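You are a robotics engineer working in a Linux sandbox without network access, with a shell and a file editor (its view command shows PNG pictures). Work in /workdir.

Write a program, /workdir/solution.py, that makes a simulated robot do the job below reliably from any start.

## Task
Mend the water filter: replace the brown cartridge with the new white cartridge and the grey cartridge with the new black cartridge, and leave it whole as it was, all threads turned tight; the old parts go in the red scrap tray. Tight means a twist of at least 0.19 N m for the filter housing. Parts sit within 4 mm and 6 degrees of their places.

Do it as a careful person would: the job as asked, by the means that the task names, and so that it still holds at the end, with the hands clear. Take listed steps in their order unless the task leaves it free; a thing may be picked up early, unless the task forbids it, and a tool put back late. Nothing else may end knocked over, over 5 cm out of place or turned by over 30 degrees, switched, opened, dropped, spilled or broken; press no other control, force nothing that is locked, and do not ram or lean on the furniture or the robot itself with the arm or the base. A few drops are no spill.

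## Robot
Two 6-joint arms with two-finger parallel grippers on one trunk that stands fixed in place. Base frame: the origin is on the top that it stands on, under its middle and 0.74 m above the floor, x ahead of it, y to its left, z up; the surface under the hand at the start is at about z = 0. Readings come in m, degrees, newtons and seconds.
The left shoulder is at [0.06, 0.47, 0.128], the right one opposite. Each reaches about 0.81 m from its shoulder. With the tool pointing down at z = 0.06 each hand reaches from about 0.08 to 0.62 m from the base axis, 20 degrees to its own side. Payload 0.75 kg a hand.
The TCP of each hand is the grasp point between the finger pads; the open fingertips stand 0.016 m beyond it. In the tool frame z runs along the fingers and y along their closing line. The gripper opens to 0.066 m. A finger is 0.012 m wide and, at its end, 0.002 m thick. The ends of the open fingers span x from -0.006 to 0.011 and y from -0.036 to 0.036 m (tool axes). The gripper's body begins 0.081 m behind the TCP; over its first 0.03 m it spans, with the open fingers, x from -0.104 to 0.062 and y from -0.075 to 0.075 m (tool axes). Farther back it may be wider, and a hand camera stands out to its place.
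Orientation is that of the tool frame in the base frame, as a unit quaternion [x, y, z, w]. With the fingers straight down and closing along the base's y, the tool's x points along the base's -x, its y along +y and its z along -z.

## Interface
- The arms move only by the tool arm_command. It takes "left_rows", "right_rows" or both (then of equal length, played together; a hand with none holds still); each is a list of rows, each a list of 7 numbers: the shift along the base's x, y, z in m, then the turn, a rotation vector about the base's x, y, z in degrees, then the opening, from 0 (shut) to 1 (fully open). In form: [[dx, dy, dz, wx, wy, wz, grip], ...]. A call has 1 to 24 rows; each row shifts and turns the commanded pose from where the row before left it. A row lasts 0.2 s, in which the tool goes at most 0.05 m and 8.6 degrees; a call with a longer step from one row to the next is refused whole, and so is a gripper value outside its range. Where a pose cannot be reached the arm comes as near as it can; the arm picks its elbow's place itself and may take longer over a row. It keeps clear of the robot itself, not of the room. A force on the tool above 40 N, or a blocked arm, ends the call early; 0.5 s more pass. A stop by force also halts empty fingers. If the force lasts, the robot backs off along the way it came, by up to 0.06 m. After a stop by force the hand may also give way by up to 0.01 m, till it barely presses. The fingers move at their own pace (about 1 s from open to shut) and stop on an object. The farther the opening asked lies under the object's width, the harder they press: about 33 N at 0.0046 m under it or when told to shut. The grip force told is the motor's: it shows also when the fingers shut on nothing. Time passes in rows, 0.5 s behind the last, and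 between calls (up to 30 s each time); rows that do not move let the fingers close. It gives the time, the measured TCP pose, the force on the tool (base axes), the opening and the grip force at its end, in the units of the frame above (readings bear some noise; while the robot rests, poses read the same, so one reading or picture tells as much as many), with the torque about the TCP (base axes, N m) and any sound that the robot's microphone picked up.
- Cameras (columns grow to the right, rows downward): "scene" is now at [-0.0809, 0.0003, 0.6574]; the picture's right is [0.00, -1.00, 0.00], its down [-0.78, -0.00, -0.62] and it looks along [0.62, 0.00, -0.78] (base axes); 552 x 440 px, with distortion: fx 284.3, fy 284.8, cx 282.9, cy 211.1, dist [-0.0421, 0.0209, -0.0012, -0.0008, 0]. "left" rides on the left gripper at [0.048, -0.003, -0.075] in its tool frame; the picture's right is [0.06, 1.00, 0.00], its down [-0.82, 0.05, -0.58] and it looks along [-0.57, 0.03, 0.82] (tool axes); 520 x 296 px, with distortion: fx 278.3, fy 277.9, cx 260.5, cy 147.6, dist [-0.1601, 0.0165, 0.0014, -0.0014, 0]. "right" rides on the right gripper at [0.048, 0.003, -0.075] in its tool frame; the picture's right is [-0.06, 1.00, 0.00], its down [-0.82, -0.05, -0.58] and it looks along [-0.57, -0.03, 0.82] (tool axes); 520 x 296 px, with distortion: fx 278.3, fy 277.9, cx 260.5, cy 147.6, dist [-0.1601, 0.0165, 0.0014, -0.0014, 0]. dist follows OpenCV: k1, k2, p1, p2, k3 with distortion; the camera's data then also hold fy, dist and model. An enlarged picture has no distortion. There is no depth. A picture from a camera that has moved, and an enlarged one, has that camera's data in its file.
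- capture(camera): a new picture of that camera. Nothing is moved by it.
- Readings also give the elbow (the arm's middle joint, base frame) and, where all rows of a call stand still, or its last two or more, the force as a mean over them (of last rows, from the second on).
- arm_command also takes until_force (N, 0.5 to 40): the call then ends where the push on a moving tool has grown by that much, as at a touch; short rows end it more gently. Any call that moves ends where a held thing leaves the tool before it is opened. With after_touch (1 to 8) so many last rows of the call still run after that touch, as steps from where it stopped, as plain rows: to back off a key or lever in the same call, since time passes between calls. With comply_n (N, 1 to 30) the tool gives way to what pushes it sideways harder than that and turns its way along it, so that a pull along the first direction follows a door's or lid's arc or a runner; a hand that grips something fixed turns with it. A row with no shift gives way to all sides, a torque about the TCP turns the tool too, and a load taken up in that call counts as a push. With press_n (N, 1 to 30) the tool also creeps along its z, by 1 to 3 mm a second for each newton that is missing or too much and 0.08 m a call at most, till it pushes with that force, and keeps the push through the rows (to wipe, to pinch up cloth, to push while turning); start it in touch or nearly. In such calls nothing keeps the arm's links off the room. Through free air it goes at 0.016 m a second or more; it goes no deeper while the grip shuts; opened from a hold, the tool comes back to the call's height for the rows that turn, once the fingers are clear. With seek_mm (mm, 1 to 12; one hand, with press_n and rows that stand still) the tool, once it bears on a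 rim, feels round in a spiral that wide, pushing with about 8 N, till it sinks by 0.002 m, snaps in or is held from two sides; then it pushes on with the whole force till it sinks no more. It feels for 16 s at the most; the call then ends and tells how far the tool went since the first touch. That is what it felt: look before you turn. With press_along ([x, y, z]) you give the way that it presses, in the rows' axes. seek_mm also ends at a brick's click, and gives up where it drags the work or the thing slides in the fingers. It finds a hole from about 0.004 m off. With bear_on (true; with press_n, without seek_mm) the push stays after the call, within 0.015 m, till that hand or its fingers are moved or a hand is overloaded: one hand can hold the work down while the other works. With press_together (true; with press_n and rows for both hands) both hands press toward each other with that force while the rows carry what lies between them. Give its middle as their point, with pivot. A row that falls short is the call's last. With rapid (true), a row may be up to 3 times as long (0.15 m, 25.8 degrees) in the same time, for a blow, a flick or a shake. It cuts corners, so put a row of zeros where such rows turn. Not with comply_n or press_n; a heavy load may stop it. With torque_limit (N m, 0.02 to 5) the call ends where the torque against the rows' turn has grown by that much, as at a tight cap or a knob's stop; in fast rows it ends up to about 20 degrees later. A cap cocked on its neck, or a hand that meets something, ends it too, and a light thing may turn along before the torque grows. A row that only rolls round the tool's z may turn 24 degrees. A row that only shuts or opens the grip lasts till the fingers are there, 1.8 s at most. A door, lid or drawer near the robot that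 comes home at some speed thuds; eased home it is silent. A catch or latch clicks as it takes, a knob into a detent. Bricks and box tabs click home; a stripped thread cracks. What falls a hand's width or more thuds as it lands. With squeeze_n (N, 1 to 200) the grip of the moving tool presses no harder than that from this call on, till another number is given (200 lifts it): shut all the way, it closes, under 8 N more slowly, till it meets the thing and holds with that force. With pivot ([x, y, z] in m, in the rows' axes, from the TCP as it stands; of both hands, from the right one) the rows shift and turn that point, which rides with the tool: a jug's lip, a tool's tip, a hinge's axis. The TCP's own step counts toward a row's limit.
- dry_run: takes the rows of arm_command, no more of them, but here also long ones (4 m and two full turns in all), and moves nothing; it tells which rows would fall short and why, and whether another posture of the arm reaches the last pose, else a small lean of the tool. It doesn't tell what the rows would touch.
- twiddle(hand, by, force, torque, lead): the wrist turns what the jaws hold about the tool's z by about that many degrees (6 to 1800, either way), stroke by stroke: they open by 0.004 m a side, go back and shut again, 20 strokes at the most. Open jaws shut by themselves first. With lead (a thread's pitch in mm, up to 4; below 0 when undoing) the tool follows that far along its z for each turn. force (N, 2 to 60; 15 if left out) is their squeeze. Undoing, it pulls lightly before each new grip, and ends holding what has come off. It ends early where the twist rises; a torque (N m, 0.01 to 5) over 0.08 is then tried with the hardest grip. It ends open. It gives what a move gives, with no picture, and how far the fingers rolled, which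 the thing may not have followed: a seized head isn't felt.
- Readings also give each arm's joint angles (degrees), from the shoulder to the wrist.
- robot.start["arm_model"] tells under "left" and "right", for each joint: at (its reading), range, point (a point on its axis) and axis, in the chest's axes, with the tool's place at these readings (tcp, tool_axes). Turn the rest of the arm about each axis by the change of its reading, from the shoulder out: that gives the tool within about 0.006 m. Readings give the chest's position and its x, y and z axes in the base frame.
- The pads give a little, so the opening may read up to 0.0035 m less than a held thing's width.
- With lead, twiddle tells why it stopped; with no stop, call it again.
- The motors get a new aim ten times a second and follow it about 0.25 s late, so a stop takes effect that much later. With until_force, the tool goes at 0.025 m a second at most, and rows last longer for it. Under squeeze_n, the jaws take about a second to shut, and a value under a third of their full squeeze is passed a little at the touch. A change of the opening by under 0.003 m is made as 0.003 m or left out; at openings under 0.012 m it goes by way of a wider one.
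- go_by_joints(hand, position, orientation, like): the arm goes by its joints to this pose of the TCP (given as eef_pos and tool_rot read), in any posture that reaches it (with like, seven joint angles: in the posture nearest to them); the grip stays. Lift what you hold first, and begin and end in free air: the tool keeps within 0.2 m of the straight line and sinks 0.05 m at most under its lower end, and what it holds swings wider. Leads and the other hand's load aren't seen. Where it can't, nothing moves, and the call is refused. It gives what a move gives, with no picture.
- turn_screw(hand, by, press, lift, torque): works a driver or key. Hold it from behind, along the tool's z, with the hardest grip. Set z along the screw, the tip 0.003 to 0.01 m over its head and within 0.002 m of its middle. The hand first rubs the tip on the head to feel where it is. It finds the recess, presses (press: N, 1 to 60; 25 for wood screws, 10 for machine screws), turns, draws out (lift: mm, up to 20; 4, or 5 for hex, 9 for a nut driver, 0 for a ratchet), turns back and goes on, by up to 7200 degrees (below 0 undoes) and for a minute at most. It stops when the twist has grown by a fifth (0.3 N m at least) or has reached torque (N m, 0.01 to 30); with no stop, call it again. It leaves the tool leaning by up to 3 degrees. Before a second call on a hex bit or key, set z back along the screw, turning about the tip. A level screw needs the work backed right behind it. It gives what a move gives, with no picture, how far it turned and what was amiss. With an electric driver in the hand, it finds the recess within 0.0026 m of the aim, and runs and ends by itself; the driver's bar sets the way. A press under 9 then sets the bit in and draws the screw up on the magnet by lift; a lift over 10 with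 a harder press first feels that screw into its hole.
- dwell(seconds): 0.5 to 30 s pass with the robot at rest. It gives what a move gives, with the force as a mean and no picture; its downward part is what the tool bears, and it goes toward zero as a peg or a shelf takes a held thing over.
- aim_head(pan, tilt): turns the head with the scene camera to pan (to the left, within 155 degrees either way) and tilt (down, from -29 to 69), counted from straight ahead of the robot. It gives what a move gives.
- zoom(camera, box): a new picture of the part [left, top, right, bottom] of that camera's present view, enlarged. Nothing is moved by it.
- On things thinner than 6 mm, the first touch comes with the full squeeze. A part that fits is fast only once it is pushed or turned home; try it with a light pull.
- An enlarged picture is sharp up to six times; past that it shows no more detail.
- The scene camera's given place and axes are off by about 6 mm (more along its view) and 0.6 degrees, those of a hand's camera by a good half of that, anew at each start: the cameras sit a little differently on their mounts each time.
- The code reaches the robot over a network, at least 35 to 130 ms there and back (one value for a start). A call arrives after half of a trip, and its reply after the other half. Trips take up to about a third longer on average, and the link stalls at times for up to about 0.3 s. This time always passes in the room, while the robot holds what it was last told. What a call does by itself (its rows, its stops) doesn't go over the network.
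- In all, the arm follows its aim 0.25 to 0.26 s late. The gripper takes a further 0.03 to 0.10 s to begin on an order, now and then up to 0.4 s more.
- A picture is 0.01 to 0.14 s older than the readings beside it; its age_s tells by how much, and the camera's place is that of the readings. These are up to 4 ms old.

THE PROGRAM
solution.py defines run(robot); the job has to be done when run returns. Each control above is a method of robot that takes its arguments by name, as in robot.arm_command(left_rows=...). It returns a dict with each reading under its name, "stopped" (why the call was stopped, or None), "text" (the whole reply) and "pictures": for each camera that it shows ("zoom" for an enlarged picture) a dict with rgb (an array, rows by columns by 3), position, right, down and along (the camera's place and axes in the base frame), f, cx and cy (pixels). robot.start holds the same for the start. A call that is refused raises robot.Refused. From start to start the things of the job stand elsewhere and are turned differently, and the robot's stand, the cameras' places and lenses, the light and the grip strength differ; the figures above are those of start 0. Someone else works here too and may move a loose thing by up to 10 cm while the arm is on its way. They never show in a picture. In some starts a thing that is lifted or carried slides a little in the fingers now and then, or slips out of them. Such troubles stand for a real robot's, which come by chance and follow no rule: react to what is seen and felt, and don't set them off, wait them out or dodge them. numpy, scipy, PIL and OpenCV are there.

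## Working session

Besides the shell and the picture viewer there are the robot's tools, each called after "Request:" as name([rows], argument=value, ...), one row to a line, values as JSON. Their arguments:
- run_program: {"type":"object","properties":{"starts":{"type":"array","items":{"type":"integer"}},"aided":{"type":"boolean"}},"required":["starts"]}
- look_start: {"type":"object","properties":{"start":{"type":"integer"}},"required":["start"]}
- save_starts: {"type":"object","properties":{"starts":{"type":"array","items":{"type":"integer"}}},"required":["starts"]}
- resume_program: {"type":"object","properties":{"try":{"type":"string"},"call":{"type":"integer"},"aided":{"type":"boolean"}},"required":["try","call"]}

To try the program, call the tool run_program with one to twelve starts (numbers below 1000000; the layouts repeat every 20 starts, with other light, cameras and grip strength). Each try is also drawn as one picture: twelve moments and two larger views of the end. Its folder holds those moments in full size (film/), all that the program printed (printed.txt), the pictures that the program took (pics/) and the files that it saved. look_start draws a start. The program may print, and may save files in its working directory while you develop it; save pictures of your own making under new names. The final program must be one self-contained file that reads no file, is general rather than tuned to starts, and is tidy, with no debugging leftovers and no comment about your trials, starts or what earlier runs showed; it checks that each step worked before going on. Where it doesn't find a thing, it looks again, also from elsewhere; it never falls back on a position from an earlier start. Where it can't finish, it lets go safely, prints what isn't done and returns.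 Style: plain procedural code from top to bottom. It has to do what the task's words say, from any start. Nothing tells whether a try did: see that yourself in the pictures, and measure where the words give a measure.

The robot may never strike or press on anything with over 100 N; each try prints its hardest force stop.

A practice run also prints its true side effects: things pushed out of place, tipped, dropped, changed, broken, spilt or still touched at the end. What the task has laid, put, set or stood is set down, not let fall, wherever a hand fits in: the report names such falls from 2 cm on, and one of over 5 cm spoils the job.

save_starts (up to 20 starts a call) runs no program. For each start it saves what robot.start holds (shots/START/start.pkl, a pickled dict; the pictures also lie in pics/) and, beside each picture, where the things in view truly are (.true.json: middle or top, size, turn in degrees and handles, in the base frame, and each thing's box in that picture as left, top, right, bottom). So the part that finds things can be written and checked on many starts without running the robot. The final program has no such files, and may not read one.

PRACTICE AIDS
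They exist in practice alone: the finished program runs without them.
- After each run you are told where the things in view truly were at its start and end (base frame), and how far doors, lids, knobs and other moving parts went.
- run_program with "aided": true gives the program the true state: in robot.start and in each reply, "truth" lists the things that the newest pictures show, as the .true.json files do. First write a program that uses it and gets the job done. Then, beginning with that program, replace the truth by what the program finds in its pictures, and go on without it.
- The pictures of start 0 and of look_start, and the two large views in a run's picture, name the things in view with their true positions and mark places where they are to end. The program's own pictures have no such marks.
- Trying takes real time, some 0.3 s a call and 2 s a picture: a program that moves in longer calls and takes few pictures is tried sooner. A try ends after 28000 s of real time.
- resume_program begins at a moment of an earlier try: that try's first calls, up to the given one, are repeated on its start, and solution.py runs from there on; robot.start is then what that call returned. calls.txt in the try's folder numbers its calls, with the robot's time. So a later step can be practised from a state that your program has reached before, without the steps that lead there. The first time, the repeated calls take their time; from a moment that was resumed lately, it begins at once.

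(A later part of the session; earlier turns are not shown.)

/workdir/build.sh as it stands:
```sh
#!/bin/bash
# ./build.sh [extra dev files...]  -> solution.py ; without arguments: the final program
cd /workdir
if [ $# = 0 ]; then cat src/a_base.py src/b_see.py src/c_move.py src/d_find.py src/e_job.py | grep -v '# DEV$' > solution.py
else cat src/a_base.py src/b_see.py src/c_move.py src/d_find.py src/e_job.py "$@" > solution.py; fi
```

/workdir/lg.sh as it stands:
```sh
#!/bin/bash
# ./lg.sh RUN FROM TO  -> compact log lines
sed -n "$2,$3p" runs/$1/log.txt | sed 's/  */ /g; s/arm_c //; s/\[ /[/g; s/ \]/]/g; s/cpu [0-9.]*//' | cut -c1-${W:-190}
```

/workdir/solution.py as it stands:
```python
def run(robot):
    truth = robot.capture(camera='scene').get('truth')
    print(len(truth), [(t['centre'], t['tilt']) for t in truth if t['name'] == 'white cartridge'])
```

Request:
resume_program(try="037_start77", call=650, aided=true)

```text
start 77: the program ran to its end; ended at 994 s after 1 calls; force stops 0; side effects: none; picture: runs/046_start77/film.png
truly, at the start (base frame, m): white cartridge middle [0.128, 0.043, 0.06], turned 37.0 degrees; black cartridge middle [0.423, 0.144, 0.06], turned 30.0 degrees; filter housing middle [0.38, -0.04, 0.115], turned -90.0 degrees; filter housing middle [0.38, -0.18, 0.115], turned -90.0 degrees; white filter cover middle [0.38, -0.11, 0.176], turned -90.0 degrees; brown cartridge middle [0.38, -0.04, 0.096], turned -90.0 degrees; grey cartridge middle [0.38, -0.18, 0.096], turned -90.0 degrees; red scrap tray top [0.32, -0.42, 0.004], turned -90.0 degrees; red scrap tray middle [0.32, -0.42, 0.02], turned -90.0 degrees
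truly, at the end (base frame, m): 
0 []
```

Request:
resume_program(try="034_start57", call=562, aided=true)

```text
start 57: the program ran to its end; ended at 796 s after 1 calls; force stops 0; side effects: none; picture: runs/047_start57/film.png
truly, at the start (base frame, m): white cartridge middle [0.128, 0.043, 0.06], turned 37.0 degrees; black cartridge middle [0.423, 0.144, 0.06], turned 30.0 degrees; filter housing middle [0.38, -0.04, 0.115], turned -90.0 degrees; filter housing middle [0.38, -0.18, 0.115], turned -90.0 degrees; white filter cover middle [0.38, -0.11, 0.176], turned -90.0 degrees; brown cartridge middle [0.38, -0.04, 0.096], turned -90.0 degrees; grey cartridge middle [0.38, -0.18, 0.096], turned -90.0 degrees; red scrap tray top [0.32, -0.42, 0.004], turned -90.0 degrees; red scrap tray middle [0.32, -0.42, 0.02], turned -90.0 degrees
truly, at the end (base frame, m): 
0 []
```

Request:
resume_program(try="037_start77", call=613, aided=true)

```text
start 77: the program ran to its end; ended at 959 s after 1 calls; force stops 0; side effects: wf sediment is still touched; wf sediment does not stay where it was left; picture: runs/048_start77/film.png
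truly, at the start (base frame, m): white cartridge middle [0.128, 0.043, 0.06], turned 37.0 degrees; black cartridge middle [0.423, 0.144, 0.06], turned 30.0 degrees; filter housing middle [0.38, -0.04, 0.115], turned -90.0 degrees; filter housing middle [0.38, -0.18, 0.115], turned -90.0 degrees; white filter cover middle [0.38, -0.11, 0.176], turned -90.0 degrees; brown cartridge middle [0.38, -0.04, 0.096], turned -90.0 degrees; grey cartridge middle [0.38, -0.18, 0.096], turned -90.0 degrees; red scrap tray top [0.32, -0.42, 0.004], turned -90.0 degrees; red scrap tray middle [0.32, -0.42, 0.02], turned -90.0 degrees
truly, at the end (base frame, m): white cartridge middle [0.378, -0.04, 0.133], turned 147.0 degrees; black cartridge middle [0.423, 0.144, 0.06], turned 30.0 degrees; filter housing middle [0.519, -0.57, 0.067], turned -109.0 degrees; filter housing middle [0.549, -0.362, 0.067], turned -65.0 degrees; white filter cover middle [0.187, -0.188, 0.036], turned -150.0 degrees; brown cartridge middle [0.319, -0.465, 0.064], turned -163.0 degrees; grey cartridge middle [0.38, -0.18, 0.096], turned -90.0 degrees; leaflet middle [0.641, 0.212, 0.133], turned -87.0 degrees; red scrap tray middle [0.32, -0.42, 0.02], turned -90.0 degrees
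10 [([0.378, -0.04, 0.133], 180)]
```

Request:
resume_program(try="034_start57", call=525, aided=true)

```text
start 57: the program ran to its end; ended at 763 s after 1 calls; force stops 0; side effects: wf sediment is still touched; picture: runs/049_start57/film.png
truly, at the start (base frame, m): white cartridge middle [0.128, 0.043, 0.06], turned 37.0 degrees; black cartridge middle [0.423, 0.144, 0.06], turned 30.0 degrees; filter housing middle [0.38, -0.04, 0.115], turned -90.0 degrees; filter housing middle [0.38, -0.18, 0.115], turned -90.0 degrees; white filter cover middle [0.38, -0.11, 0.176], turned -90.0 degrees; brown cartridge middle [0.38, -0.04, 0.096], turned -90.0 degrees; grey cartridge middle [0.38, -0.18, 0.096], turned -90.0 degrees; red scrap tray top [0.32, -0.42, 0.004], turned -90.0 degrees; red scrap tray middle [0.32, -0.42, 0.02], turned -90.0 degrees
truly, at the end (base frame, m): white cartridge middle [0.381, -0.042, 0.135], turned 20.0 degrees; black cartridge middle [0.423, 0.144, 0.06], turned 30.0 degrees; filter housing middle [0.251, 0.118, 0.067], turned -55.0 degrees; filter housing middle [0.217, -0.598, 0.067], turned -178.0 degrees; white filter cover middle [0.104, -0.182, 0.036], turned -151.0 degrees; brown cartridge middle [0.321, -0.464, 0.064], turned -164.0 degrees; grey cartridge middle [0.38, -0.18, 0.096], turned -89.0 degrees; red scrap tray top [0.32, -0.42, 0.004], turned -90.0 degrees; red scrap tray middle [0.32, -0.42, 0.02], turned -90.0 degrees; leaflet middle [0.641, 0.212, 0.133], turned -87.0 degrees
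10 [([0.381, -0.042, 0.135], 175)]
```

View /workdir/runs/037_start77/film.png

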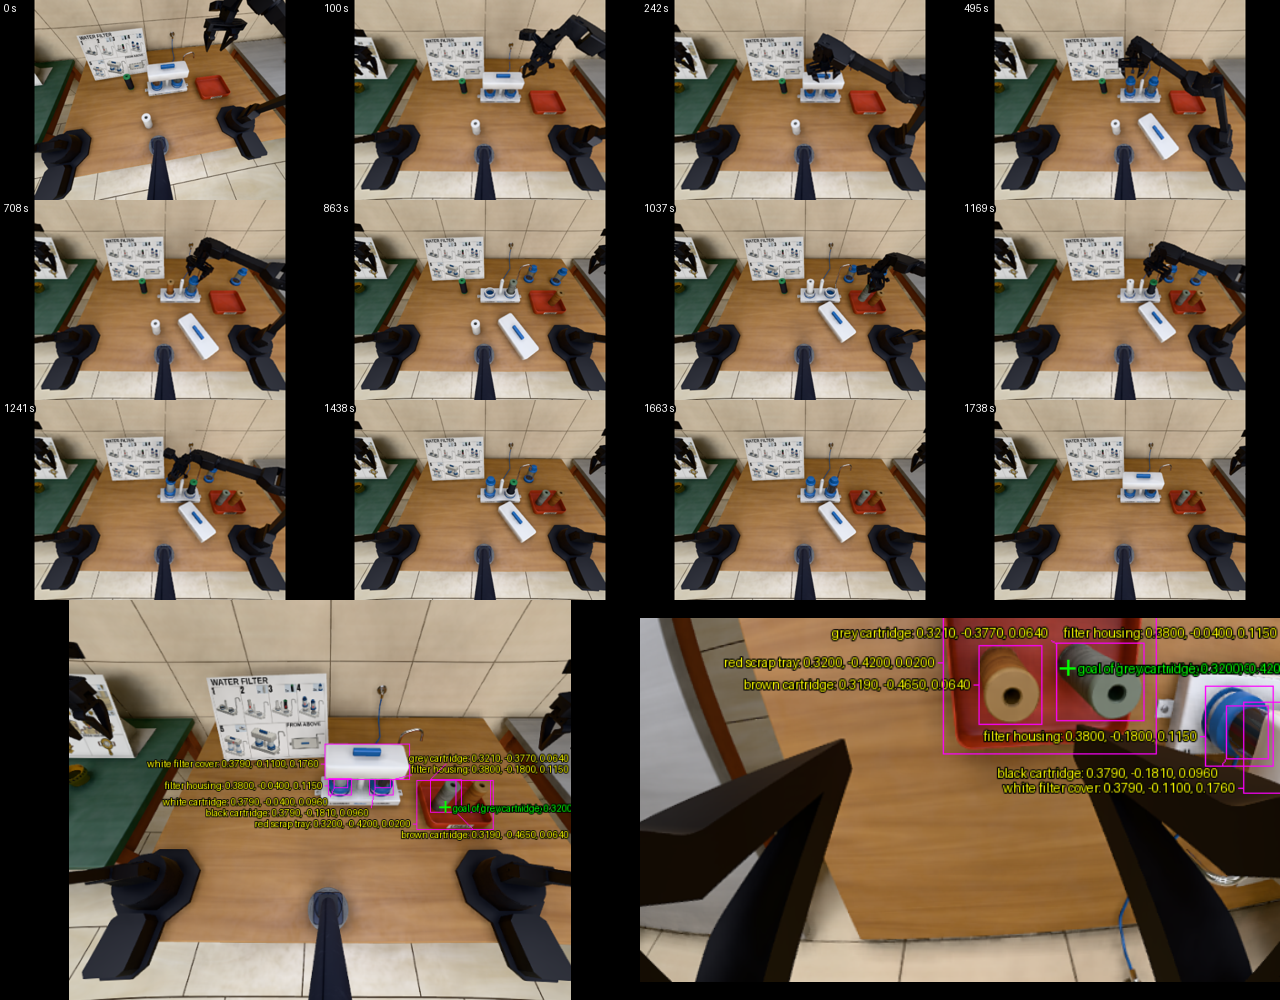

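```bash
cd /workdir && W=170 ./lg.sh 037_start77 1133 1149; python3 dev/replay.py 037_start77 200 201 | cut -c1-100; grep -l "left the tool\|has slipped" runs/0[34]*/printed.txt | cut -d/ -f2 | awk -F'start' '{printf "%s(L%d) ", $0, $2%20}'
```

```text
 FIT200 white cartridge table ['right'] -> seen m/v/w 119/125/157 sur 5 c=[0.1257 0.0398 0.06] tilt=0.0 
 #555 r t=878.1 n=3 d [-2.2 8. -46.2] [-2.2 0. 0.8] p [0.1313 0.0413 0.1075] F [0.7, 2.8, 4.8] T [-0.18, 0.06, -0.02] o 0.0661 
 #556 r t=878.9 n=1 d [-0.5 1. -6.3] [-0.7 0.2 -0.1] p [0.1298 0.0414 0.0992] F [-0.4, -6.6, -0.4] T [0.14, -0.07, -0.01] o 0.0661 
 < approach  c=[0.1257 0.0398 0.06] tilt=0.0
 > grasp right white cartridge (call 556)
 #557 r t=880.6 n=1 d [0. 0. 0.] [0. 0. 0.] p [0.1297 0.0404 0.097] F [-0.6, -4.9, 2.2] T [-0.21, 0.01, 0.01] o 0.0447 
 < grasp  c=[0.1257 0.0398 0.06] tilt=0.0
 > comes_up right white cartridge 36 (call 557)
 #558 r t=881.4 n=1 d [0.3 0.1 6.8] [0. -0. -0.1] p [0.1295 0.0393 0.0979] F [-2.3, -10.8, -3.6] T [0.19, -0.09, 0.0] o 0.0447 
 #559 r t=882.2 n=1 d [0.3 0.1 6.8] [0. -0. -0.1] p [0.1295 0.0408 0.1042] F [-1.4, -10.7, -4.0] T [0.23, -0.11, 0.02] o 0.0447 
 #560 r t=883.0 n=1 d [0.3 0.1 6.8] [0. -0. -0.1] p [0.1294 0.0405 0.1077] F [-1.3, -10.1, -4.8] T [0.2, -0.08, 0.0] o 0.0447 
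 < comes_up  True c=[0.1247 0.0391 0.0707] tilt=0.9
 #561 r t=884.2 n=3 d [2.3 1.5 27.3] [1.9 -0.4 -0.6] p [0.1311 0.0435 0.1214] F [-1.2, -0.4, -6.6] T [0.26, 0.01, 0.01] o 0.0447 
 #562 r t=885.0 n=1 d [-1.7 -2.6 5.9] [0.7 -0.1 -0.] p [0.1319 0.0432 0.1333] F [3.1, 15.1, 1.3] T [-0.25, 0.04, 0.04] o 0.0447 
 #563 r t=885.8 n=1 d [-0. -2.6 -12.2] [-1.3 0.6 0.1] p [0.1304 0.0406 0.1285] F [0.0, 11.8, 1.6] T [-0.25, -0.03, 0.0] o 0.0447 
 #564 r t=887.0 n=3 d [1.1 1.9 29.5] [1.2 -0.4 0.1] p [0.1318 0.041 0.1469] F [0.2, -1.2, -6.4] T [0.2, -0.04, 0.0] o 0.0461 
 > inspect right white cartridge (call 564)
FIT001 white cartridge table ['right'] -> seen m/v/w 119/125/157 sur 5 c=[0.1257 0.0398 0.06  ] tilt
FIT002 white cartridge right ['right', 'sceneZ'] -> gone m/v/w 44/162/326 sur 0 c=[0.1265 0.0401 0.1
034_start46(L6) 034_start48(L8) 034_start57(L17) 037_start71(L11) 037_start77(L17) 037_start82(L2) 038_start89(L9) 040_start108(L8) 040_start112(L12) 040_start117(L17) 
```

View /workdir/pics/z.png

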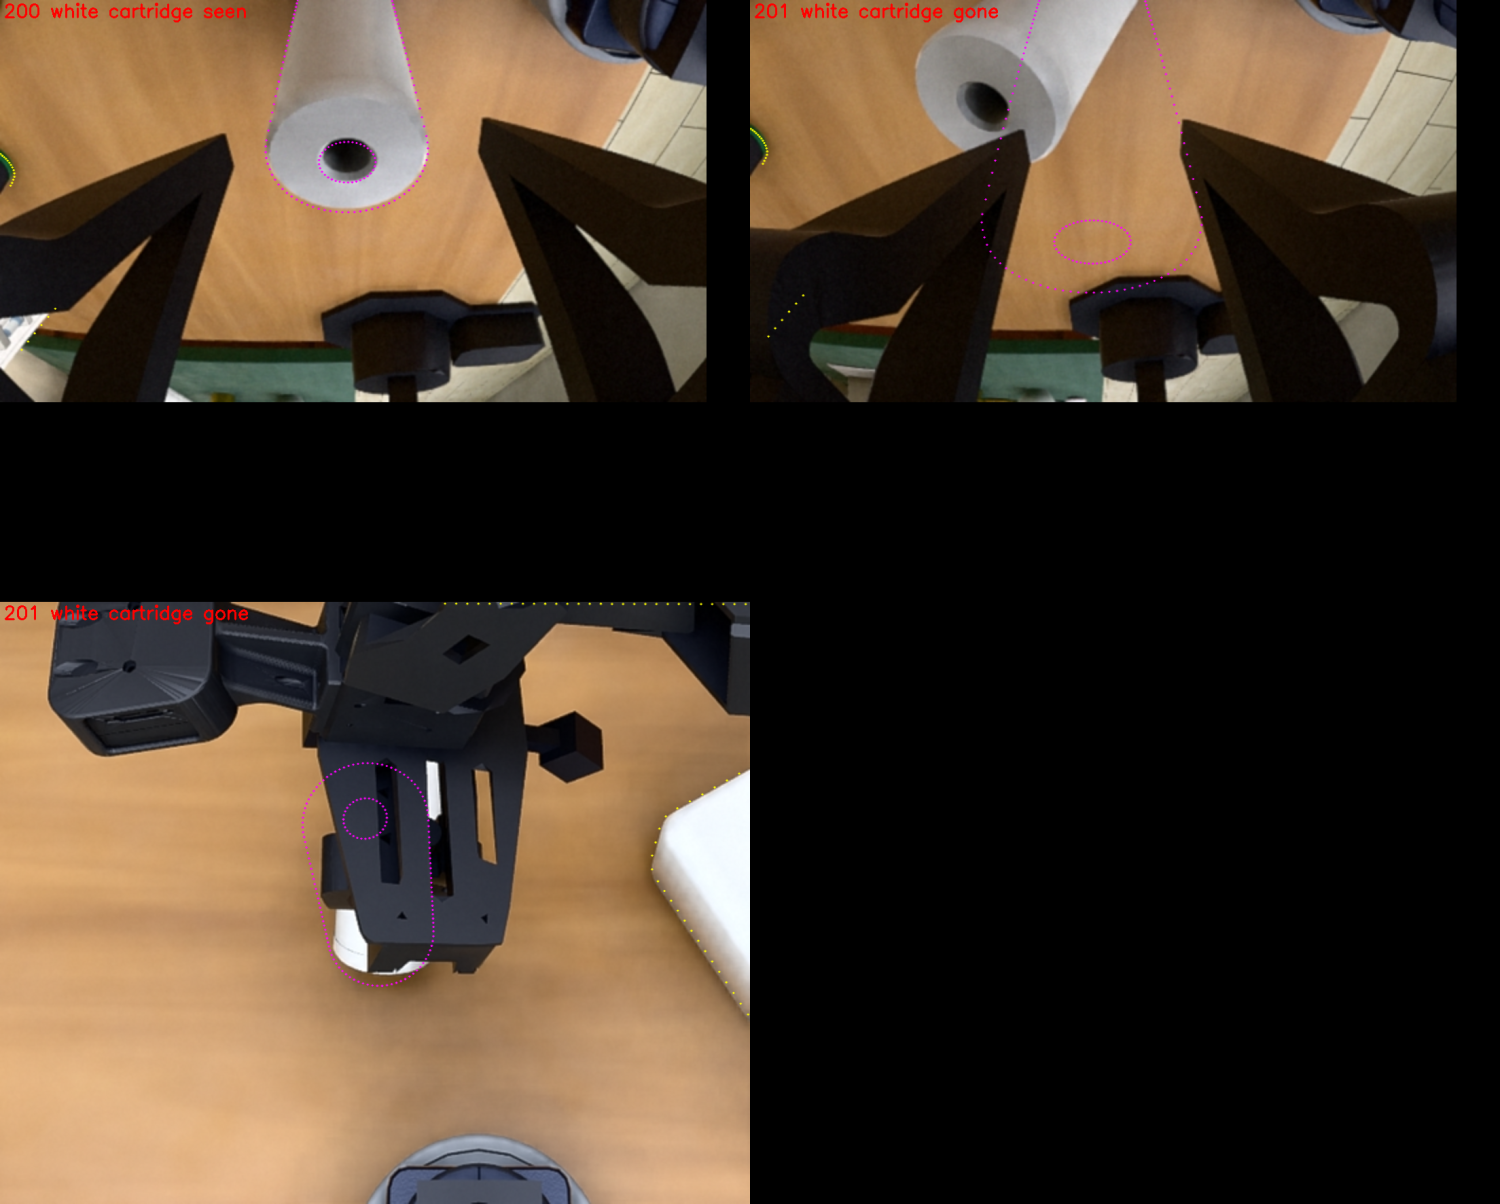

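```bash
cd /workdir && ./build.sh && wc -l solution.py && awk 'length>120' solution.py | wc -l && grep -n -i "DEV\b\|truth\|open(" solution.py | head; python3 dev/edge.py 2>&1 | tail -15; cp solution.py snap/solution041.py; rm -rf snap/src041; cp -r src snap/src041; diff snap/solution040.py solution.py
```

```text
1751 solution.py
0
free ok 0
plan table Trouble no hand can move the right housing
plan cover Trouble no hand can move the cover
viewpoints ok []
plan far Trouble no hand can move the white cartridge
plan far tray Trouble no hand can move the black cartridge
fit black ok hidden
cand black ok []
route far Trouble the left hand finds no clear way
153a154
> UPENDED = frame((0, 0, 0.12), (np.pi, 0, 0))  # swaps the two ends of a cartridge
903a905,913
> def as_fallen(name, pose):
>     """Tells the like ends of a lying cartridge apart: the top has fallen away from where it was."""
>     if things[name]['kind'] not in CARTRIDGES:
>         return pose
>     before = things[name]['pose']
>     away = apply(pose - before, [(0, 0, 0.06)])[0] + 0.2 * before[:3, 2]
>     return pose @ UPENDED if pose[:2, 2] @ away[:2] < 0 else pose
> 
> 
909c919
<             if try_pose(view['camera'], name, 'table', pose):
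---
>             if try_pose(view['camera'], name, 'table', as_fallen(name, pose)):
1083c1093
<     """The turns that leave a thing as it is."""
---
>     """The turns that leave a thing looking as it does, and their costs: a new part is kept the same way up."""
1086,1087c1096,1097
<         turns += [frame((0, 0, 0.12), (np.pi, 0, 0)) @ turn for turn in turns]
<     return np.array(turns)
---
>         turns += [UPENDED @ turn for turn in turns]
>     return np.array(turns), np.array([100.0 * (turn[2, 2] < 0 and kind in ('white', 'black')) for turn in turns])
1108c1118
<     turns = symmetries(kind)
---
>     turns, turning = symmetries(kind)
1111c1121
<     costs = np.repeat(np.zeros(len(poses) // len(turns)) + costs, len(turns)) + slant(poses @ grip)
---
>     costs = np.add.outer(np.zeros(len(poses) // len(turns)) + costs, turning).ravel() + slant(poses @ grip)
1145c1155,1156
<     rests += rest_poses(name, lying=True)[::3] * int(is_lying(name))
---
>     if is_lying(name):
>         rests += [spin(heading) @ rest for rest in rest_poses(name, lying=True)[:1] for heading in range(0, 360, 30)]
1163a1175
>     turns, turning = symmetries(kind)
1166,1167c1178,1179
<         tools = poses[:, None] @ symmetries(kind) @ option['grip']
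<         strains = strain(option['hand'], raised(tools, 0.05)) + slant(tools)
---
>         tools = poses[:, None] @ turns @ option['grip']
>         strains = strain(option['hand'], raised(tools, 0.05)) + slant(tools) + turning
```

Request:
run_program(starts=[120,121,122,123,124,125,126,127,128,129,130,137])

```text
start 120: the program ran to its end; ended at 1444 s after 983 calls; force stops 0; side effects: none; picture: runs/050_start120/film.png
truly, at the start (base frame, m): white cartridge middle [0.144, 0.128, 0.06], turned 6.0 degrees; black cartridge middle [0.356, 0.31, 0.06], turned 30.0 degrees; filter housing middle [0.33, 0.16, 0.115], turned -90.0 degrees; filter housing middle [0.33, 0.02, 0.115], turned -90.0 degrees; white filter cover middle [0.33, 0.09, 0.176], turned -90.0 degrees; brown cartridge middle [0.33, 0.16, 0.096], turned -90.0 degrees; grey cartridge middle [0.33, 0.02, 0.096], turned -90.0 degrees; red scrap tray top [0.27, -0.22, 0.004], turned -90.0 degrees; red scrap tray middle [0.27, -0.22, 0.02], turned -90.0 degrees; leaflet middle [0.569, 0.396, 0.133], turned -100.0 degrees
truly, at the end (base frame, m): white cartridge middle [0.329, 0.16, 0.096], turned 25.0 degrees; black cartridge middle [0.329, 0.019, 0.096], turned 0.0 degrees; filter housing middle [0.33, 0.16, 0.115], turned -4.0 degrees; filter housing middle [0.33, 0.02, 0.115], turned -4.0 degrees; white filter cover middle [0.33, 0.09, 0.176], turned -90.0 degrees; brown cartridge middle [0.27, -0.176, 0.064], turned -75.0 degrees; grey cartridge middle [0.274, -0.265, 0.064], turned -62.0 degrees; red scrap tray top [0.27, -0.22, 0.004], turned -90.0 degrees; leaflet middle [0.569, 0.396, 0.133], turned -100.0 degrees; red scrap tray middle [0.27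, -0.22, 0.02], turned -90.0 degrees
The filter is mended.

start 121: the program ran to its end; ended at 1357 s after 930 calls; force stops 0; side effects: none; picture: runs/050_start121/film.png
truly, at the start (base frame, m): white cartridge middle [0.392, 0.1, 0.06], turned 75.0 degrees; black cartridge middle [0.238, 0.075, 0.06], turned 151.0 degrees; filter housing middle [0.38, -0.04, 0.115], turned -90.0 degrees; filter housing middle [0.38, -0.18, 0.115], turned -90.0 degrees; white filter cover middle [0.38, -0.11, 0.176], turned -90.0 degrees; brown cartridge middle [0.38, -0.04, 0.096], turned -90.0 degrees; grey cartridge middle [0.38, -0.18, 0.096], turned -90.0 degrees; red scrap tray top [0.32, -0.42, 0.004], turned -90.0 degrees; red scrap tray middle [0.32, -0.42, 0.02], turned -90.0 degrees
truly, at the end (base frame, m): white cartridge middle [0.38, -0.039, 0.096], turned 80.0 degrees; black cartridge middle [0.379, -0.18, 0.096], turned 123.0 degrees; filter housing middle [0.38, -0.04, 0.115], turned -88.0 degrees; filter housing middle [0.38, -0.18, 0.115], turned -81.0 degrees; white filter cover middle [0.38, -0.11, 0.176], turned -90.0 degrees; brown cartridge middle [0.323, -0.463, 0.064], turned -166.0 degrees; grey cartridge middle [0.323, -0.375, 0.064], turned -150.0 degrees; red scrap tray top [0.32, -0.42, 0.004], turned -90.0 degrees; red scrap tray middle [0.32, -0.42, 0.02], turned -90.0 degrees
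The filter is mended.

start 122: the program ran to its end; ended at 1360 s after 933 calls; force stops 0; side effects: none; picture: runs/050_start122/film.png
truly, at the start (base frame, m): white cartridge middle [0.114, 0.023, 0.06], turned 35.0 degrees; black cartridge middle [0.216, -0.071, 0.06], turned 1.0 degrees; filter housing middle [0.33, -0.04, 0.115], turned -90.0 degrees; filter housing middle [0.33, -0.18, 0.115], turned -90.0 degrees; white filter cover middle [0.33, -0.11, 0.176], turned -90.0 degrees; brown cartridge middle [0.33, -0.04, 0.096], turned -90.0 degrees; grey cartridge middle [0.33, -0.18, 0.096], turned -90.0 degrees; red scrap tray top [0.27, -0.42, 0.004], turned -90.0 degrees; red scrap tray middle [0.27, -0.42, 0.02], turned -90.0 degrees; leaflet middle [0.539, 0.241, 0.133], turned -89.0 degrees
truly, at the end (base frame, m): white cartridge middle [0.329, -0.04, 0.096], turned -2.0 degrees; black cartridge middle [0.329, -0.181, 0.096], turned 66.0 degrees; filter housing middle [0.33, -0.04, 0.115], turned -73.0 degrees; filter housing middle [0.33, -0.18, 0.115], turned -103.0 degrees; white filter cover middle [0.33, -0.11, 0.176], turned -90.0 degrees; brown cartridge middle [0.27, -0.464, 0.064], turned -149.0 degrees; grey cartridge middle [0.273, -0.377, 0.064], turned -146.0 degrees; red scrap tray top [0.27, -0.42, 0.004], turned -90.0 degrees; red scrap tray middle [0.27, -0.42, 0.02], turned -90.0 degrees; leaflet middle [0.539, 0.241, 0.133], turned -89.0 degrees
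The filter is mended.

start 123: the program ran to its end; ended at 1360 s after 939 calls; force stops 0; side effects: none; picture: runs/050_start123/film.png
truly, at the start (base frame, m): white cartridge middle [0.266, 0.282, 0.06], turned 170.0 degrees; black cartridge middle [0.388, 0.268, 0.06], turned 130.0 degrees; filter housing middle [0.33, 0.11, 0.115], turned -90.0 degrees; filter housing middle [0.33, -0.03, 0.115], turned -90.0 degrees; white filter cover middle [0.33, 0.04, 0.176], turned -90.0 degrees; brown cartridge middle [0.33, 0.11, 0.096], turned -90.0 degrees; grey cartridge middle [0.33, -0.03, 0.096], turned -90.0 degrees; red scrap tray top [0.27, -0.27, 0.004], turned -90.0 degrees; red scrap tray middle [0.27, -0.27, 0.02], turned -90.0 degrees; leaflet middle [0.607, 0.309, 0.133], turned -77.0 degrees
truly, at the end (base frame, m): white cartridge middle [0.329, 0.111, 0.096], turned 154.0 degrees; black cartridge middle [0.331, -0.03, 0.096], turned 71.0 degrees; filter housing middle [0.33, 0.11, 0.115], turned -94.0 degrees; filter housing middle [0.33, -0.03, 0.115], turned 14.0 degrees; white filter cover middle [0.33, 0.04, 0.176], turned -90.0 degrees; brown cartridge middle [0.274, -0.313, 0.064], turned -162.0 degrees; grey cartridge middle [0.269, -0.225, 0.064], turned -150.0 degrees; red scrap tray top [0.27, -0.27, 0.004], turned -90.0 degrees; red scrap tray middle [0.27, -0.27, 0.02], turned -90.0 degrees; leaflet middle [0.607, 0.309, 0.133], turned -77.0 degrees
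The filter is mended.

start 124: the program ran to its end; ended at 1342 s after 988 calls; force stops 0; side effects: none; picture: runs/050_start124/film.png
truly, at the start (base frame, m): white cartridge middle [0.22, -0.055, 0.06], turned 158.0 degrees; black cartridge middle [0.23, 0.124, 0.06], turned 170.0 degrees; filter housing middle [0.33, -0.04, 0.115], turned -90.0 degrees; filter housing middle [0.33, -0.18, 0.115], turned -90.0 degrees; white filter cover middle [0.33, -0.11, 0.176], turned -90.0 degrees; brown cartridge middle [0.33, -0.04, 0.096], turned -90.0 degrees; grey cartridge middle [0.33, -0.18, 0.096], turned -90.0 degrees; red scrap tray top [0.27, -0.42, 0.004], turned -90.0 degrees; red scrap tray middle [0.27, -0.42, 0.02], turned -90.0 degrees
truly, at the end (base frame, m): white cartridge middle [0.33, -0.041, 0.096], turned 146.0 degrees; black cartridge middle [0.33, -0.18, 0.096], turned 147.0 degrees; filter housing middle [0.33, -0.04, 0.115], turned 4.0 degrees; filter housing middle [0.33, -0.18, 0.115], turned -66.0 degrees; white filter cover middle [0.33, -0.11, 0.176], turned -91.0 degrees; brown cartridge middle [0.271, -0.376, 0.064], turned -117.0 degrees; grey cartridge middle [0.271, -0.465, 0.064], turned -178.0 degrees; red scrap tray top [0.27, -0.42, 0.004], turned -90.0 degrees; red scrap tray middle [0.27, -0.42, 0.02], turned -90.0 degrees
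The filter is mended.

start 125: the program ran to its end; ended at 1298 s after 934 calls; force stops 0; side effects: none; picture: runs/050_start125/film.png
truly, at the start (base frame, m): white cartridge middle [0.422, 0.033, 0.06], turned -120.0 degrees; black cartridge middle [0.281, 0.277, 0.06], turned -124.0 degrees; filter housing middle [0.33, 0.06, 0.115], turned -90.0 degrees; filter housing middle [0.33, -0.08, 0.115], turned -90.0 degrees; white filter cover middle [0.33, -0.01, 0.176], turned -90.0 degrees; brown cartridge middle [0.33, 0.06, 0.096], turned -90.0 degrees; grey cartridge middle [0.33, -0.08, 0.096], turned -90.0 degrees; red scrap tray top [0.27, -0.32, 0.004], turned -90.0 degrees; red scrap tray middle [0.27, -0.32, 0.02], turned -90.0 degrees
truly, at the end (base frame, m): white cartridge middle [0.33, 0.061, 0.096], turned -120.0 degrees; black cartridge middle [0.329, -0.079, 0.096], turned -125.0 degrees; filter housing middle [0.33, 0.06, 0.115], turned -78.0 degrees; filter housing middle [0.33, -0.08, 0.115], turned -54.0 degrees; white filter cover middle [0.33, -0.01, 0.176], turned -91.0 degrees; brown cartridge middle [0.273, -0.367, 0.064], turned -135.0 degrees; grey cartridge middle [0.274, -0.274, 0.064], turned 165.0 degrees; red scrap tray top [0.27, -0.32, 0.004], turned -90.0 degrees; red scrap tray middle [0.27, -0.32, 0.02], turned -90.0 degrees
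The filter is mended.

start 126: the program ran to its end; ended at 1310 s after 935 calls; force stops 0; side effects: none; picture: runs/050_start126/film.png
truly, at the start (base frame, m): white cartridge middle [0.195, 0.315, 0.06], turned 78.0 degrees; black cartridge middle [0.075, 0.184, 0.06], turned 107.0 degrees; filter housing middle [0.33, 0.11, 0.115], turned -90.0 degrees; filter housing middle [0.33, -0.03, 0.115], turned -90.0 degrees; white filter cover middle [0.33, 0.04, 0.176], turned -90.0 degrees; brown cartridge middle [0.33, 0.11, 0.096], turned -90.0 degrees; grey cartridge middle [0.33, -0.03, 0.096], turned -90.0 degrees; red scrap tray top [0.27, -0.27, 0.004], turned -90.0 degrees; red scrap tray middle [0.27, -0.27, 0.02], turned -90.0 degrees; leaflet middle [0.542, 0.298, 0.133], turned -95.0 degrees
truly, at the end (base frame, m): white cartridge middle [0.329, 0.111, 0.096], turned 73.0 degrees; black cartridge middle [0.33, -0.03, 0.096], turned 115.0 degrees; filter housing middle [0.33, 0.11, 0.115], turned -84.0 degrees; filter housing middle [0.33, -0.03, 0.115], turned -4.0 degrees; white filter cover middle [0.33, 0.04, 0.176], turned -89.0 degrees; brown cartridge middle [0.271, -0.319, 0.064], turned -106.0 degrees; grey cartridge middle [0.273, -0.225, 0.064], turned -79.0 degrees; red scrap tray top [0.27, -0.27, 0.004], turned -90.0 degrees; leaflet middle [0.542, 0.298, 0.133], turned -95.0 degrees; red scrap tray middle [0.27, -0.27, 0.02], turned -90.0 degrees
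The filter is mended.

start 127: the program ran to its end; ended at 1302 s after 933 calls; force stops 0; side effects: none; picture: runs/050_start127/film.png
truly, at the start (base frame, m): white cartridge middle [0.104, 0.087, 0.06], turned 147.0 degrees; black cartridge middle [0.252, 0.039, 0.06], turned -102.0 degrees; filter housing middle [0.33, 0.16, 0.115], turned -90.0 degrees; filter housing middle [0.33, 0.02, 0.115], turned -90.0 degrees; white filter cover middle [0.33, 0.09, 0.176], turned -90.0 degrees; brown cartridge middle [0.33, 0.16, 0.096], turned -90.0 degrees; grey cartridge middle [0.33, 0.02, 0.096], turned -90.0 degrees; red scrap tray top [0.27, -0.22, 0.004], turned -90.0 degrees; red scrap tray middle [0.27, -0.22, 0.02], turned -90.0 degrees; leaflet middle [0.59, 0.353, 0.133], turned -86.0 degrees
truly, at the end (base frame, m): white cartridge middle [0.329, 0.16, 0.096], turned 163.0 degrees; black cartridge middle [0.329, 0.02, 0.096], turned -148.0 degrees; filter housing middle [0.33, 0.16, 0.115], turned -89.0 degrees; filter housing middle [0.33, 0.02, 0.115], turned -44.0 degrees; white filter cover middle [0.33, 0.09, 0.176], turned -90.0 degrees; brown cartridge middle [0.273, -0.174, 0.064], turned -74.0 degrees; grey cartridge middle [0.274, -0.265, 0.064], turned -79.0 degrees; red scrap tray top [0.27, -0.22, 0.004], turned -90.0 degrees; leaflet middle [0.59, 0.353, 0.133], turned -86.0 degrees; red scrap tray middle [0.27, -0.22, 0.02], turned -90.0 degrees
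The filter is mended.

start 128: the program ran to its end; ended at 1456 s after 1018 calls; force stops 0; side effects: none; picture: runs/050_start128/film.png
truly, at the start (base frame, m): white cartridge middle [0.271, 0.007, 0.06], turned 177.0 degrees; black cartridge middle [0.339, 0.21, 0.06], turned 14.0 degrees; filter housing middle [0.38, 0.06, 0.115], turned -90.0 degrees; filter housing middle [0.38, -0.08, 0.115], turned -90.0 degrees; white filter cover middle [0.38, -0.01, 0.176], turned -90.0 degrees; brown cartridge middle [0.38, 0.06, 0.096], turned -90.0 degrees; grey cartridge middle [0.38, -0.08, 0.096], turned -90.0 degrees; red scrap tray top [0.32, -0.32, 0.004], turned -90.0 degrees; red scrap tray middle [0.32, -0.32, 0.02], turned -90.0 degrees
truly, at the end (base frame, m): white cartridge middle [0.379, 0.06, 0.096], turned -174.0 degrees; black cartridge middle [0.38, -0.079, 0.096], turned -57.0 degrees; filter housing middle [0.38, 0.06, 0.115], turned -112.0 degrees; filter housing middle [0.38, -0.08, 0.115], turned -59.0 degrees; white filter cover middle [0.38, -0.01, 0.176], turned -89.0 degrees; brown cartridge middle [0.323, -0.364, 0.064], turned 179.0 degrees; grey cartridge middle [0.322, -0.275, 0.064], turned -149.0 degrees; red scrap tray top [0.32, -0.32, 0.004], turned -90.0 degrees; red scrap tray middle [0.32, -0.32, 0.02], turned -90.0 degrees
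Trouble: the right housing is not where it was
The filter is mended.

start 129: the program ran to its end; ended at 1416 s after 1000 calls; force stops 0; side effects: none; picture: runs/050_start129/film.png
truly, at the start (base frame, m): white cartridge middle [0.268, 0.078, 0.06], turned -145.0 degrees; black cartridge middle [0.311, 0.225, 0.06], turned -136.0 degrees; filter housing middle [0.38, 0.06, 0.115], turned -90.0 degrees; filter housing middle [0.38, -0.08, 0.115], turned -90.0 degrees; white filter cover middle [0.38, -0.01, 0.176], turned -90.0 degrees; brown cartridge middle [0.38, 0.06, 0.096], turned -90.0 degrees; grey cartridge middle [0.38, -0.08, 0.096], turned -90.0 degrees; red scrap tray top [0.32, -0.32, 0.004], turned -90.0 degrees; red scrap tray middle [0.32, -0.32, 0.02], turned -90.0 degrees
truly, at the end (base frame, m): white cartridge middle [0.38, 0.06, 0.096], turned -144.0 degrees; black cartridge middle [0.379, -0.079, 0.096], turned 152.0 degrees; filter housing middle [0.38, 0.06, 0.115], turned -17.0 degrees; filter housing middle [0.38, -0.08, 0.115], turned -7.0 degrees; white filter cover middle [0.379, -0.01, 0.176], turned -90.0 degrees; brown cartridge middle [0.323, -0.277, 0.064], turned -90.0 degrees; grey cartridge middle [0.323, -0.366, 0.064], turned -176.0 degrees; red scrap tray top [0.32, -0.32, 0.004], turned -90.0 degrees; red scrap tray middle [0.32, -0.32, 0.02], turned -90.0 degrees
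The filter is mended.

start 130: the program ran to its end; ended at 1355 s after 965 calls; force stops 0; side effects: none; picture: runs/050_start130/film.png
truly, at the start (base frame, m): white cartridge middle [0.089, 0.288, 0.06], turned 92.0 degrees; black cartridge middle [0.346, 0.395, 0.06], turned -114.0 degrees; filter housing middle [0.33, 0.16, 0.115], turned -90.0 degrees; filter housing middle [0.33, 0.02, 0.115], turned -90.0 degrees; white filter cover middle [0.33, 0.09, 0.176], turned -90.0 degrees; brown cartridge middle [0.33, 0.16, 0.096], turned -90.0 degrees; grey cartridge middle [0.33, 0.02, 0.096], turned -90.0 degrees; red scrap tray top [0.27, -0.22, 0.004], turned -90.0 degrees; red scrap tray middle [0.27, -0.22, 0.02], turned -90.0 degrees
truly, at the end (base frame, m): white cartridge middle [0.329, 0.159, 0.096], turned 108.0 degrees; black cartridge middle [0.33, 0.021, 0.096], turned -165.0 degrees; filter housing middle [0.33, 0.16, 0.115], turned -5.0 degrees; filter housing middle [0.33, 0.02, 0.115], turned -94.0 degrees; white filter cover middle [0.33, 0.09, 0.176], turned -90.0 degrees; brown cartridge middle [0.272, -0.172, 0.064], turned -74.0 degrees; grey cartridge middle [0.272, -0.262, 0.064], turned -60.0 degrees; red scrap tray top [0.27, -0.22, 0.004], turned -90.0 degrees; leaflet middle [0.613, 0.448, 0.133], turned -87.0 degrees; red scrap tray middle [0.27, -0.22, 0.02], turned -90.0 degrees
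The filter is mended.

start 137: the program ran to its end; ended at 1445 s after 1010 calls; force stops 0; side effects: none; picture: runs/050_start137/film.png
truly, at the start (base frame, m): white cartridge middle [0.128, 0.043, 0.06], turned 37.0 degrees; black cartridge middle [0.423, 0.144, 0.06], turned 30.0 degrees; filter housing middle [0.38, -0.04, 0.115], turned -90.0 degrees; filter housing middle [0.38, -0.18, 0.115], turned -90.0 degrees; white filter cover middle [0.38, -0.11, 0.176], turned -90.0 degrees; brown cartridge middle [0.38, -0.04, 0.096], turned -90.0 degrees; grey cartridge middle [0.38, -0.18, 0.096], turned -90.0 degrees; red scrap tray top [0.32, -0.42, 0.004], turned -90.0 degrees; red scrap tray middle [0.32, -0.42, 0.02], turned -90.0 degrees
truly, at the end (base frame, m): white cartridge middle [0.379, -0.04, 0.096], turned -3.0 degrees; black cartridge middle [0.381, -0.179, 0.096], turned -116.0 degrees; filter housing middle [0.38, -0.04, 0.115], turned -72.0 degrees; filter housing middle [0.38, -0.18, 0.115], turned -106.0 degrees; white filter cover middle [0.38, -0.11, 0.176], turned -90.0 degrees; brown cartridge middle [0.321, -0.464, 0.064], turned -165.0 degrees; grey cartridge middle [0.32, -0.376, 0.064], turned -144.0 degrees; red scrap tray top [0.32, -0.42, 0.004], turned -90.0 degrees; red scrap tray middle [0.32, -0.42, 0.02], turned -90.0 degrees
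The filter is mended.
```

View /workdir/runs/050_start128/film.png

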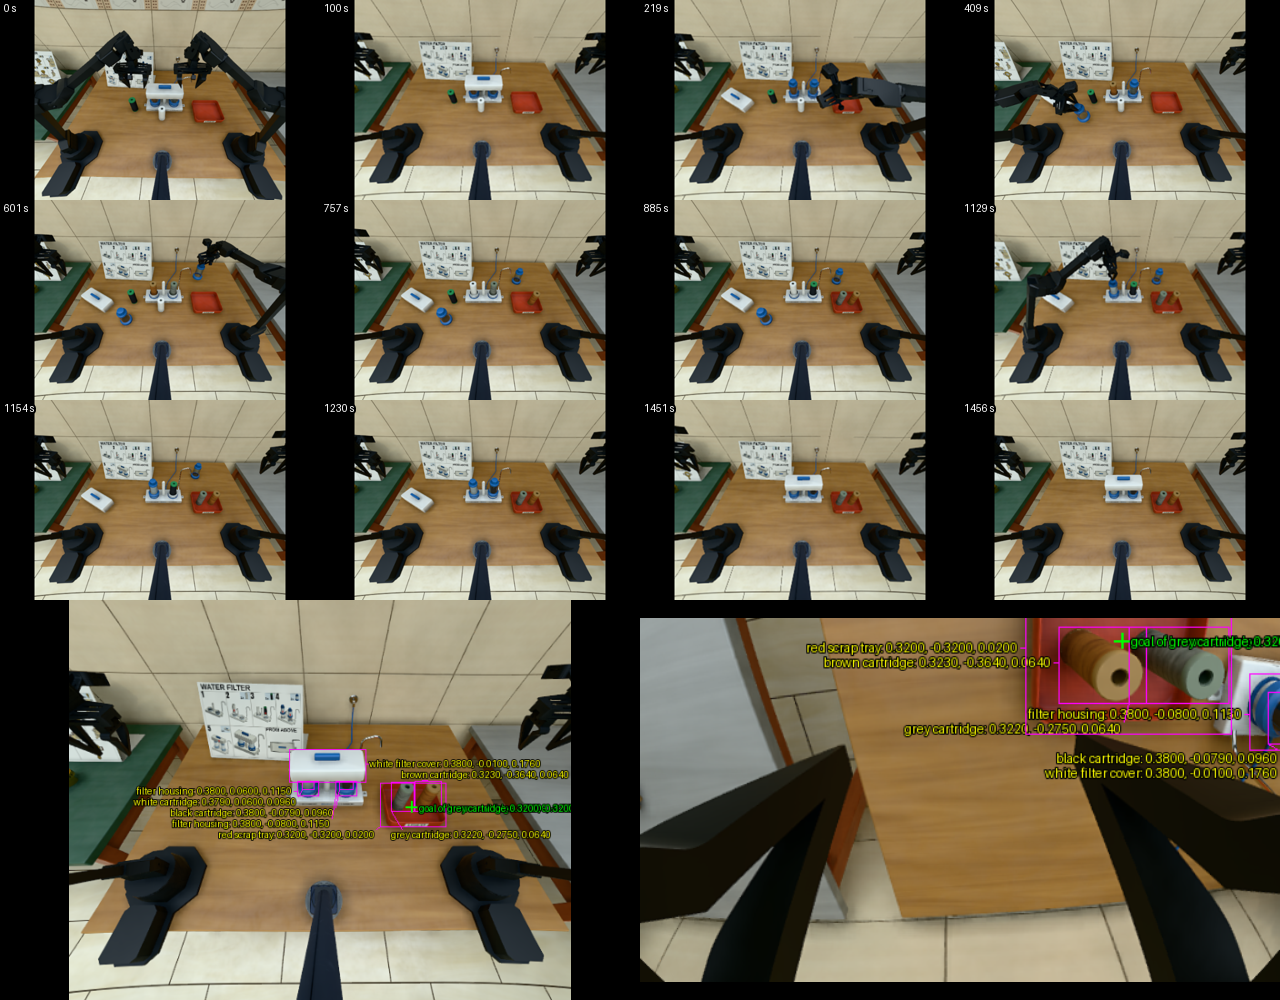

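```bash
cd /workdir && ls runs/050_start128 && head -5 runs/050_start128/calls.txt | cut -c1-300; for s in 120 121 122 123 124 125 126 127 128 129 130 137; do d=runs/050_start$s; echo "$s: $(wc -l < $d/calls.txt) calls; $(awk '{print $0}' $d/calls.txt | grep -o -i 'arm_command\|capture\|zoom\|twiddle\|go_by_joints\|aim_head\|dwell\|dry_run' | sort | uniq -c | tr '\n' ' ' | tr -s ' ') ; $(cat $d/printed.txt | tr '\n' '|')"; done
```

```text
calls.txt
film
film.png
pics
printed.txt
solution.py
1 4.4 s arm_command
2 8.9 s arm_command
3 10.0 s aim_head
4 10.2 s capture
5 11.6 s zoom
120: 983 calls;  2 aim_head 761 arm_command 117 capture 20 dwell 83 zoom  ; The filter is mended.|
121: 930 calls;  2 aim_head 701 arm_command 117 capture 20 dwell 90 zoom  ; The filter is mended.|
122: 933 calls;  2 aim_head 710 arm_command 117 capture 20 dwell 84 zoom  ; The filter is mended.|
123: 939 calls;  2 aim_head 716 arm_command 117 capture 20 dwell 84 zoom  ; The filter is mended.|
124: 988 calls;  2 aim_head 767 arm_command 117 capture 20 dwell 82 zoom  ; The filter is mended.|
125: 934 calls;  2 aim_head 706 arm_command 117 capture 20 dwell 89 zoom  ; The filter is mended.|
126: 935 calls;  2 aim_head 712 arm_command 117 capture 20 dwell 84 zoom  ; The filter is mended.|
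127: 933 calls;  2 aim_head 710 arm_command 117 capture 20 dwell 84 zoom  ; The filter is mended.|
128: 1018 calls;  2 aim_head 783 arm_command 121 capture 21 dwell 91 zoom  ; Trouble: the right housing is not where it was|The filter is mended.|
129: 1000 calls;  2 aim_head 778 arm_command 117 capture 20 dwell 83 zoom  ; The filter is mended.|
130: 965 calls;  2 aim_head 743 arm_command 117 capture 20 dwell 83 zoom  ; The filter is mended.|
137: 1010 calls;  2 aim_head 773 arm_command 123 capture 20 dwell 92 zoom  ; The filter is mended.|
```

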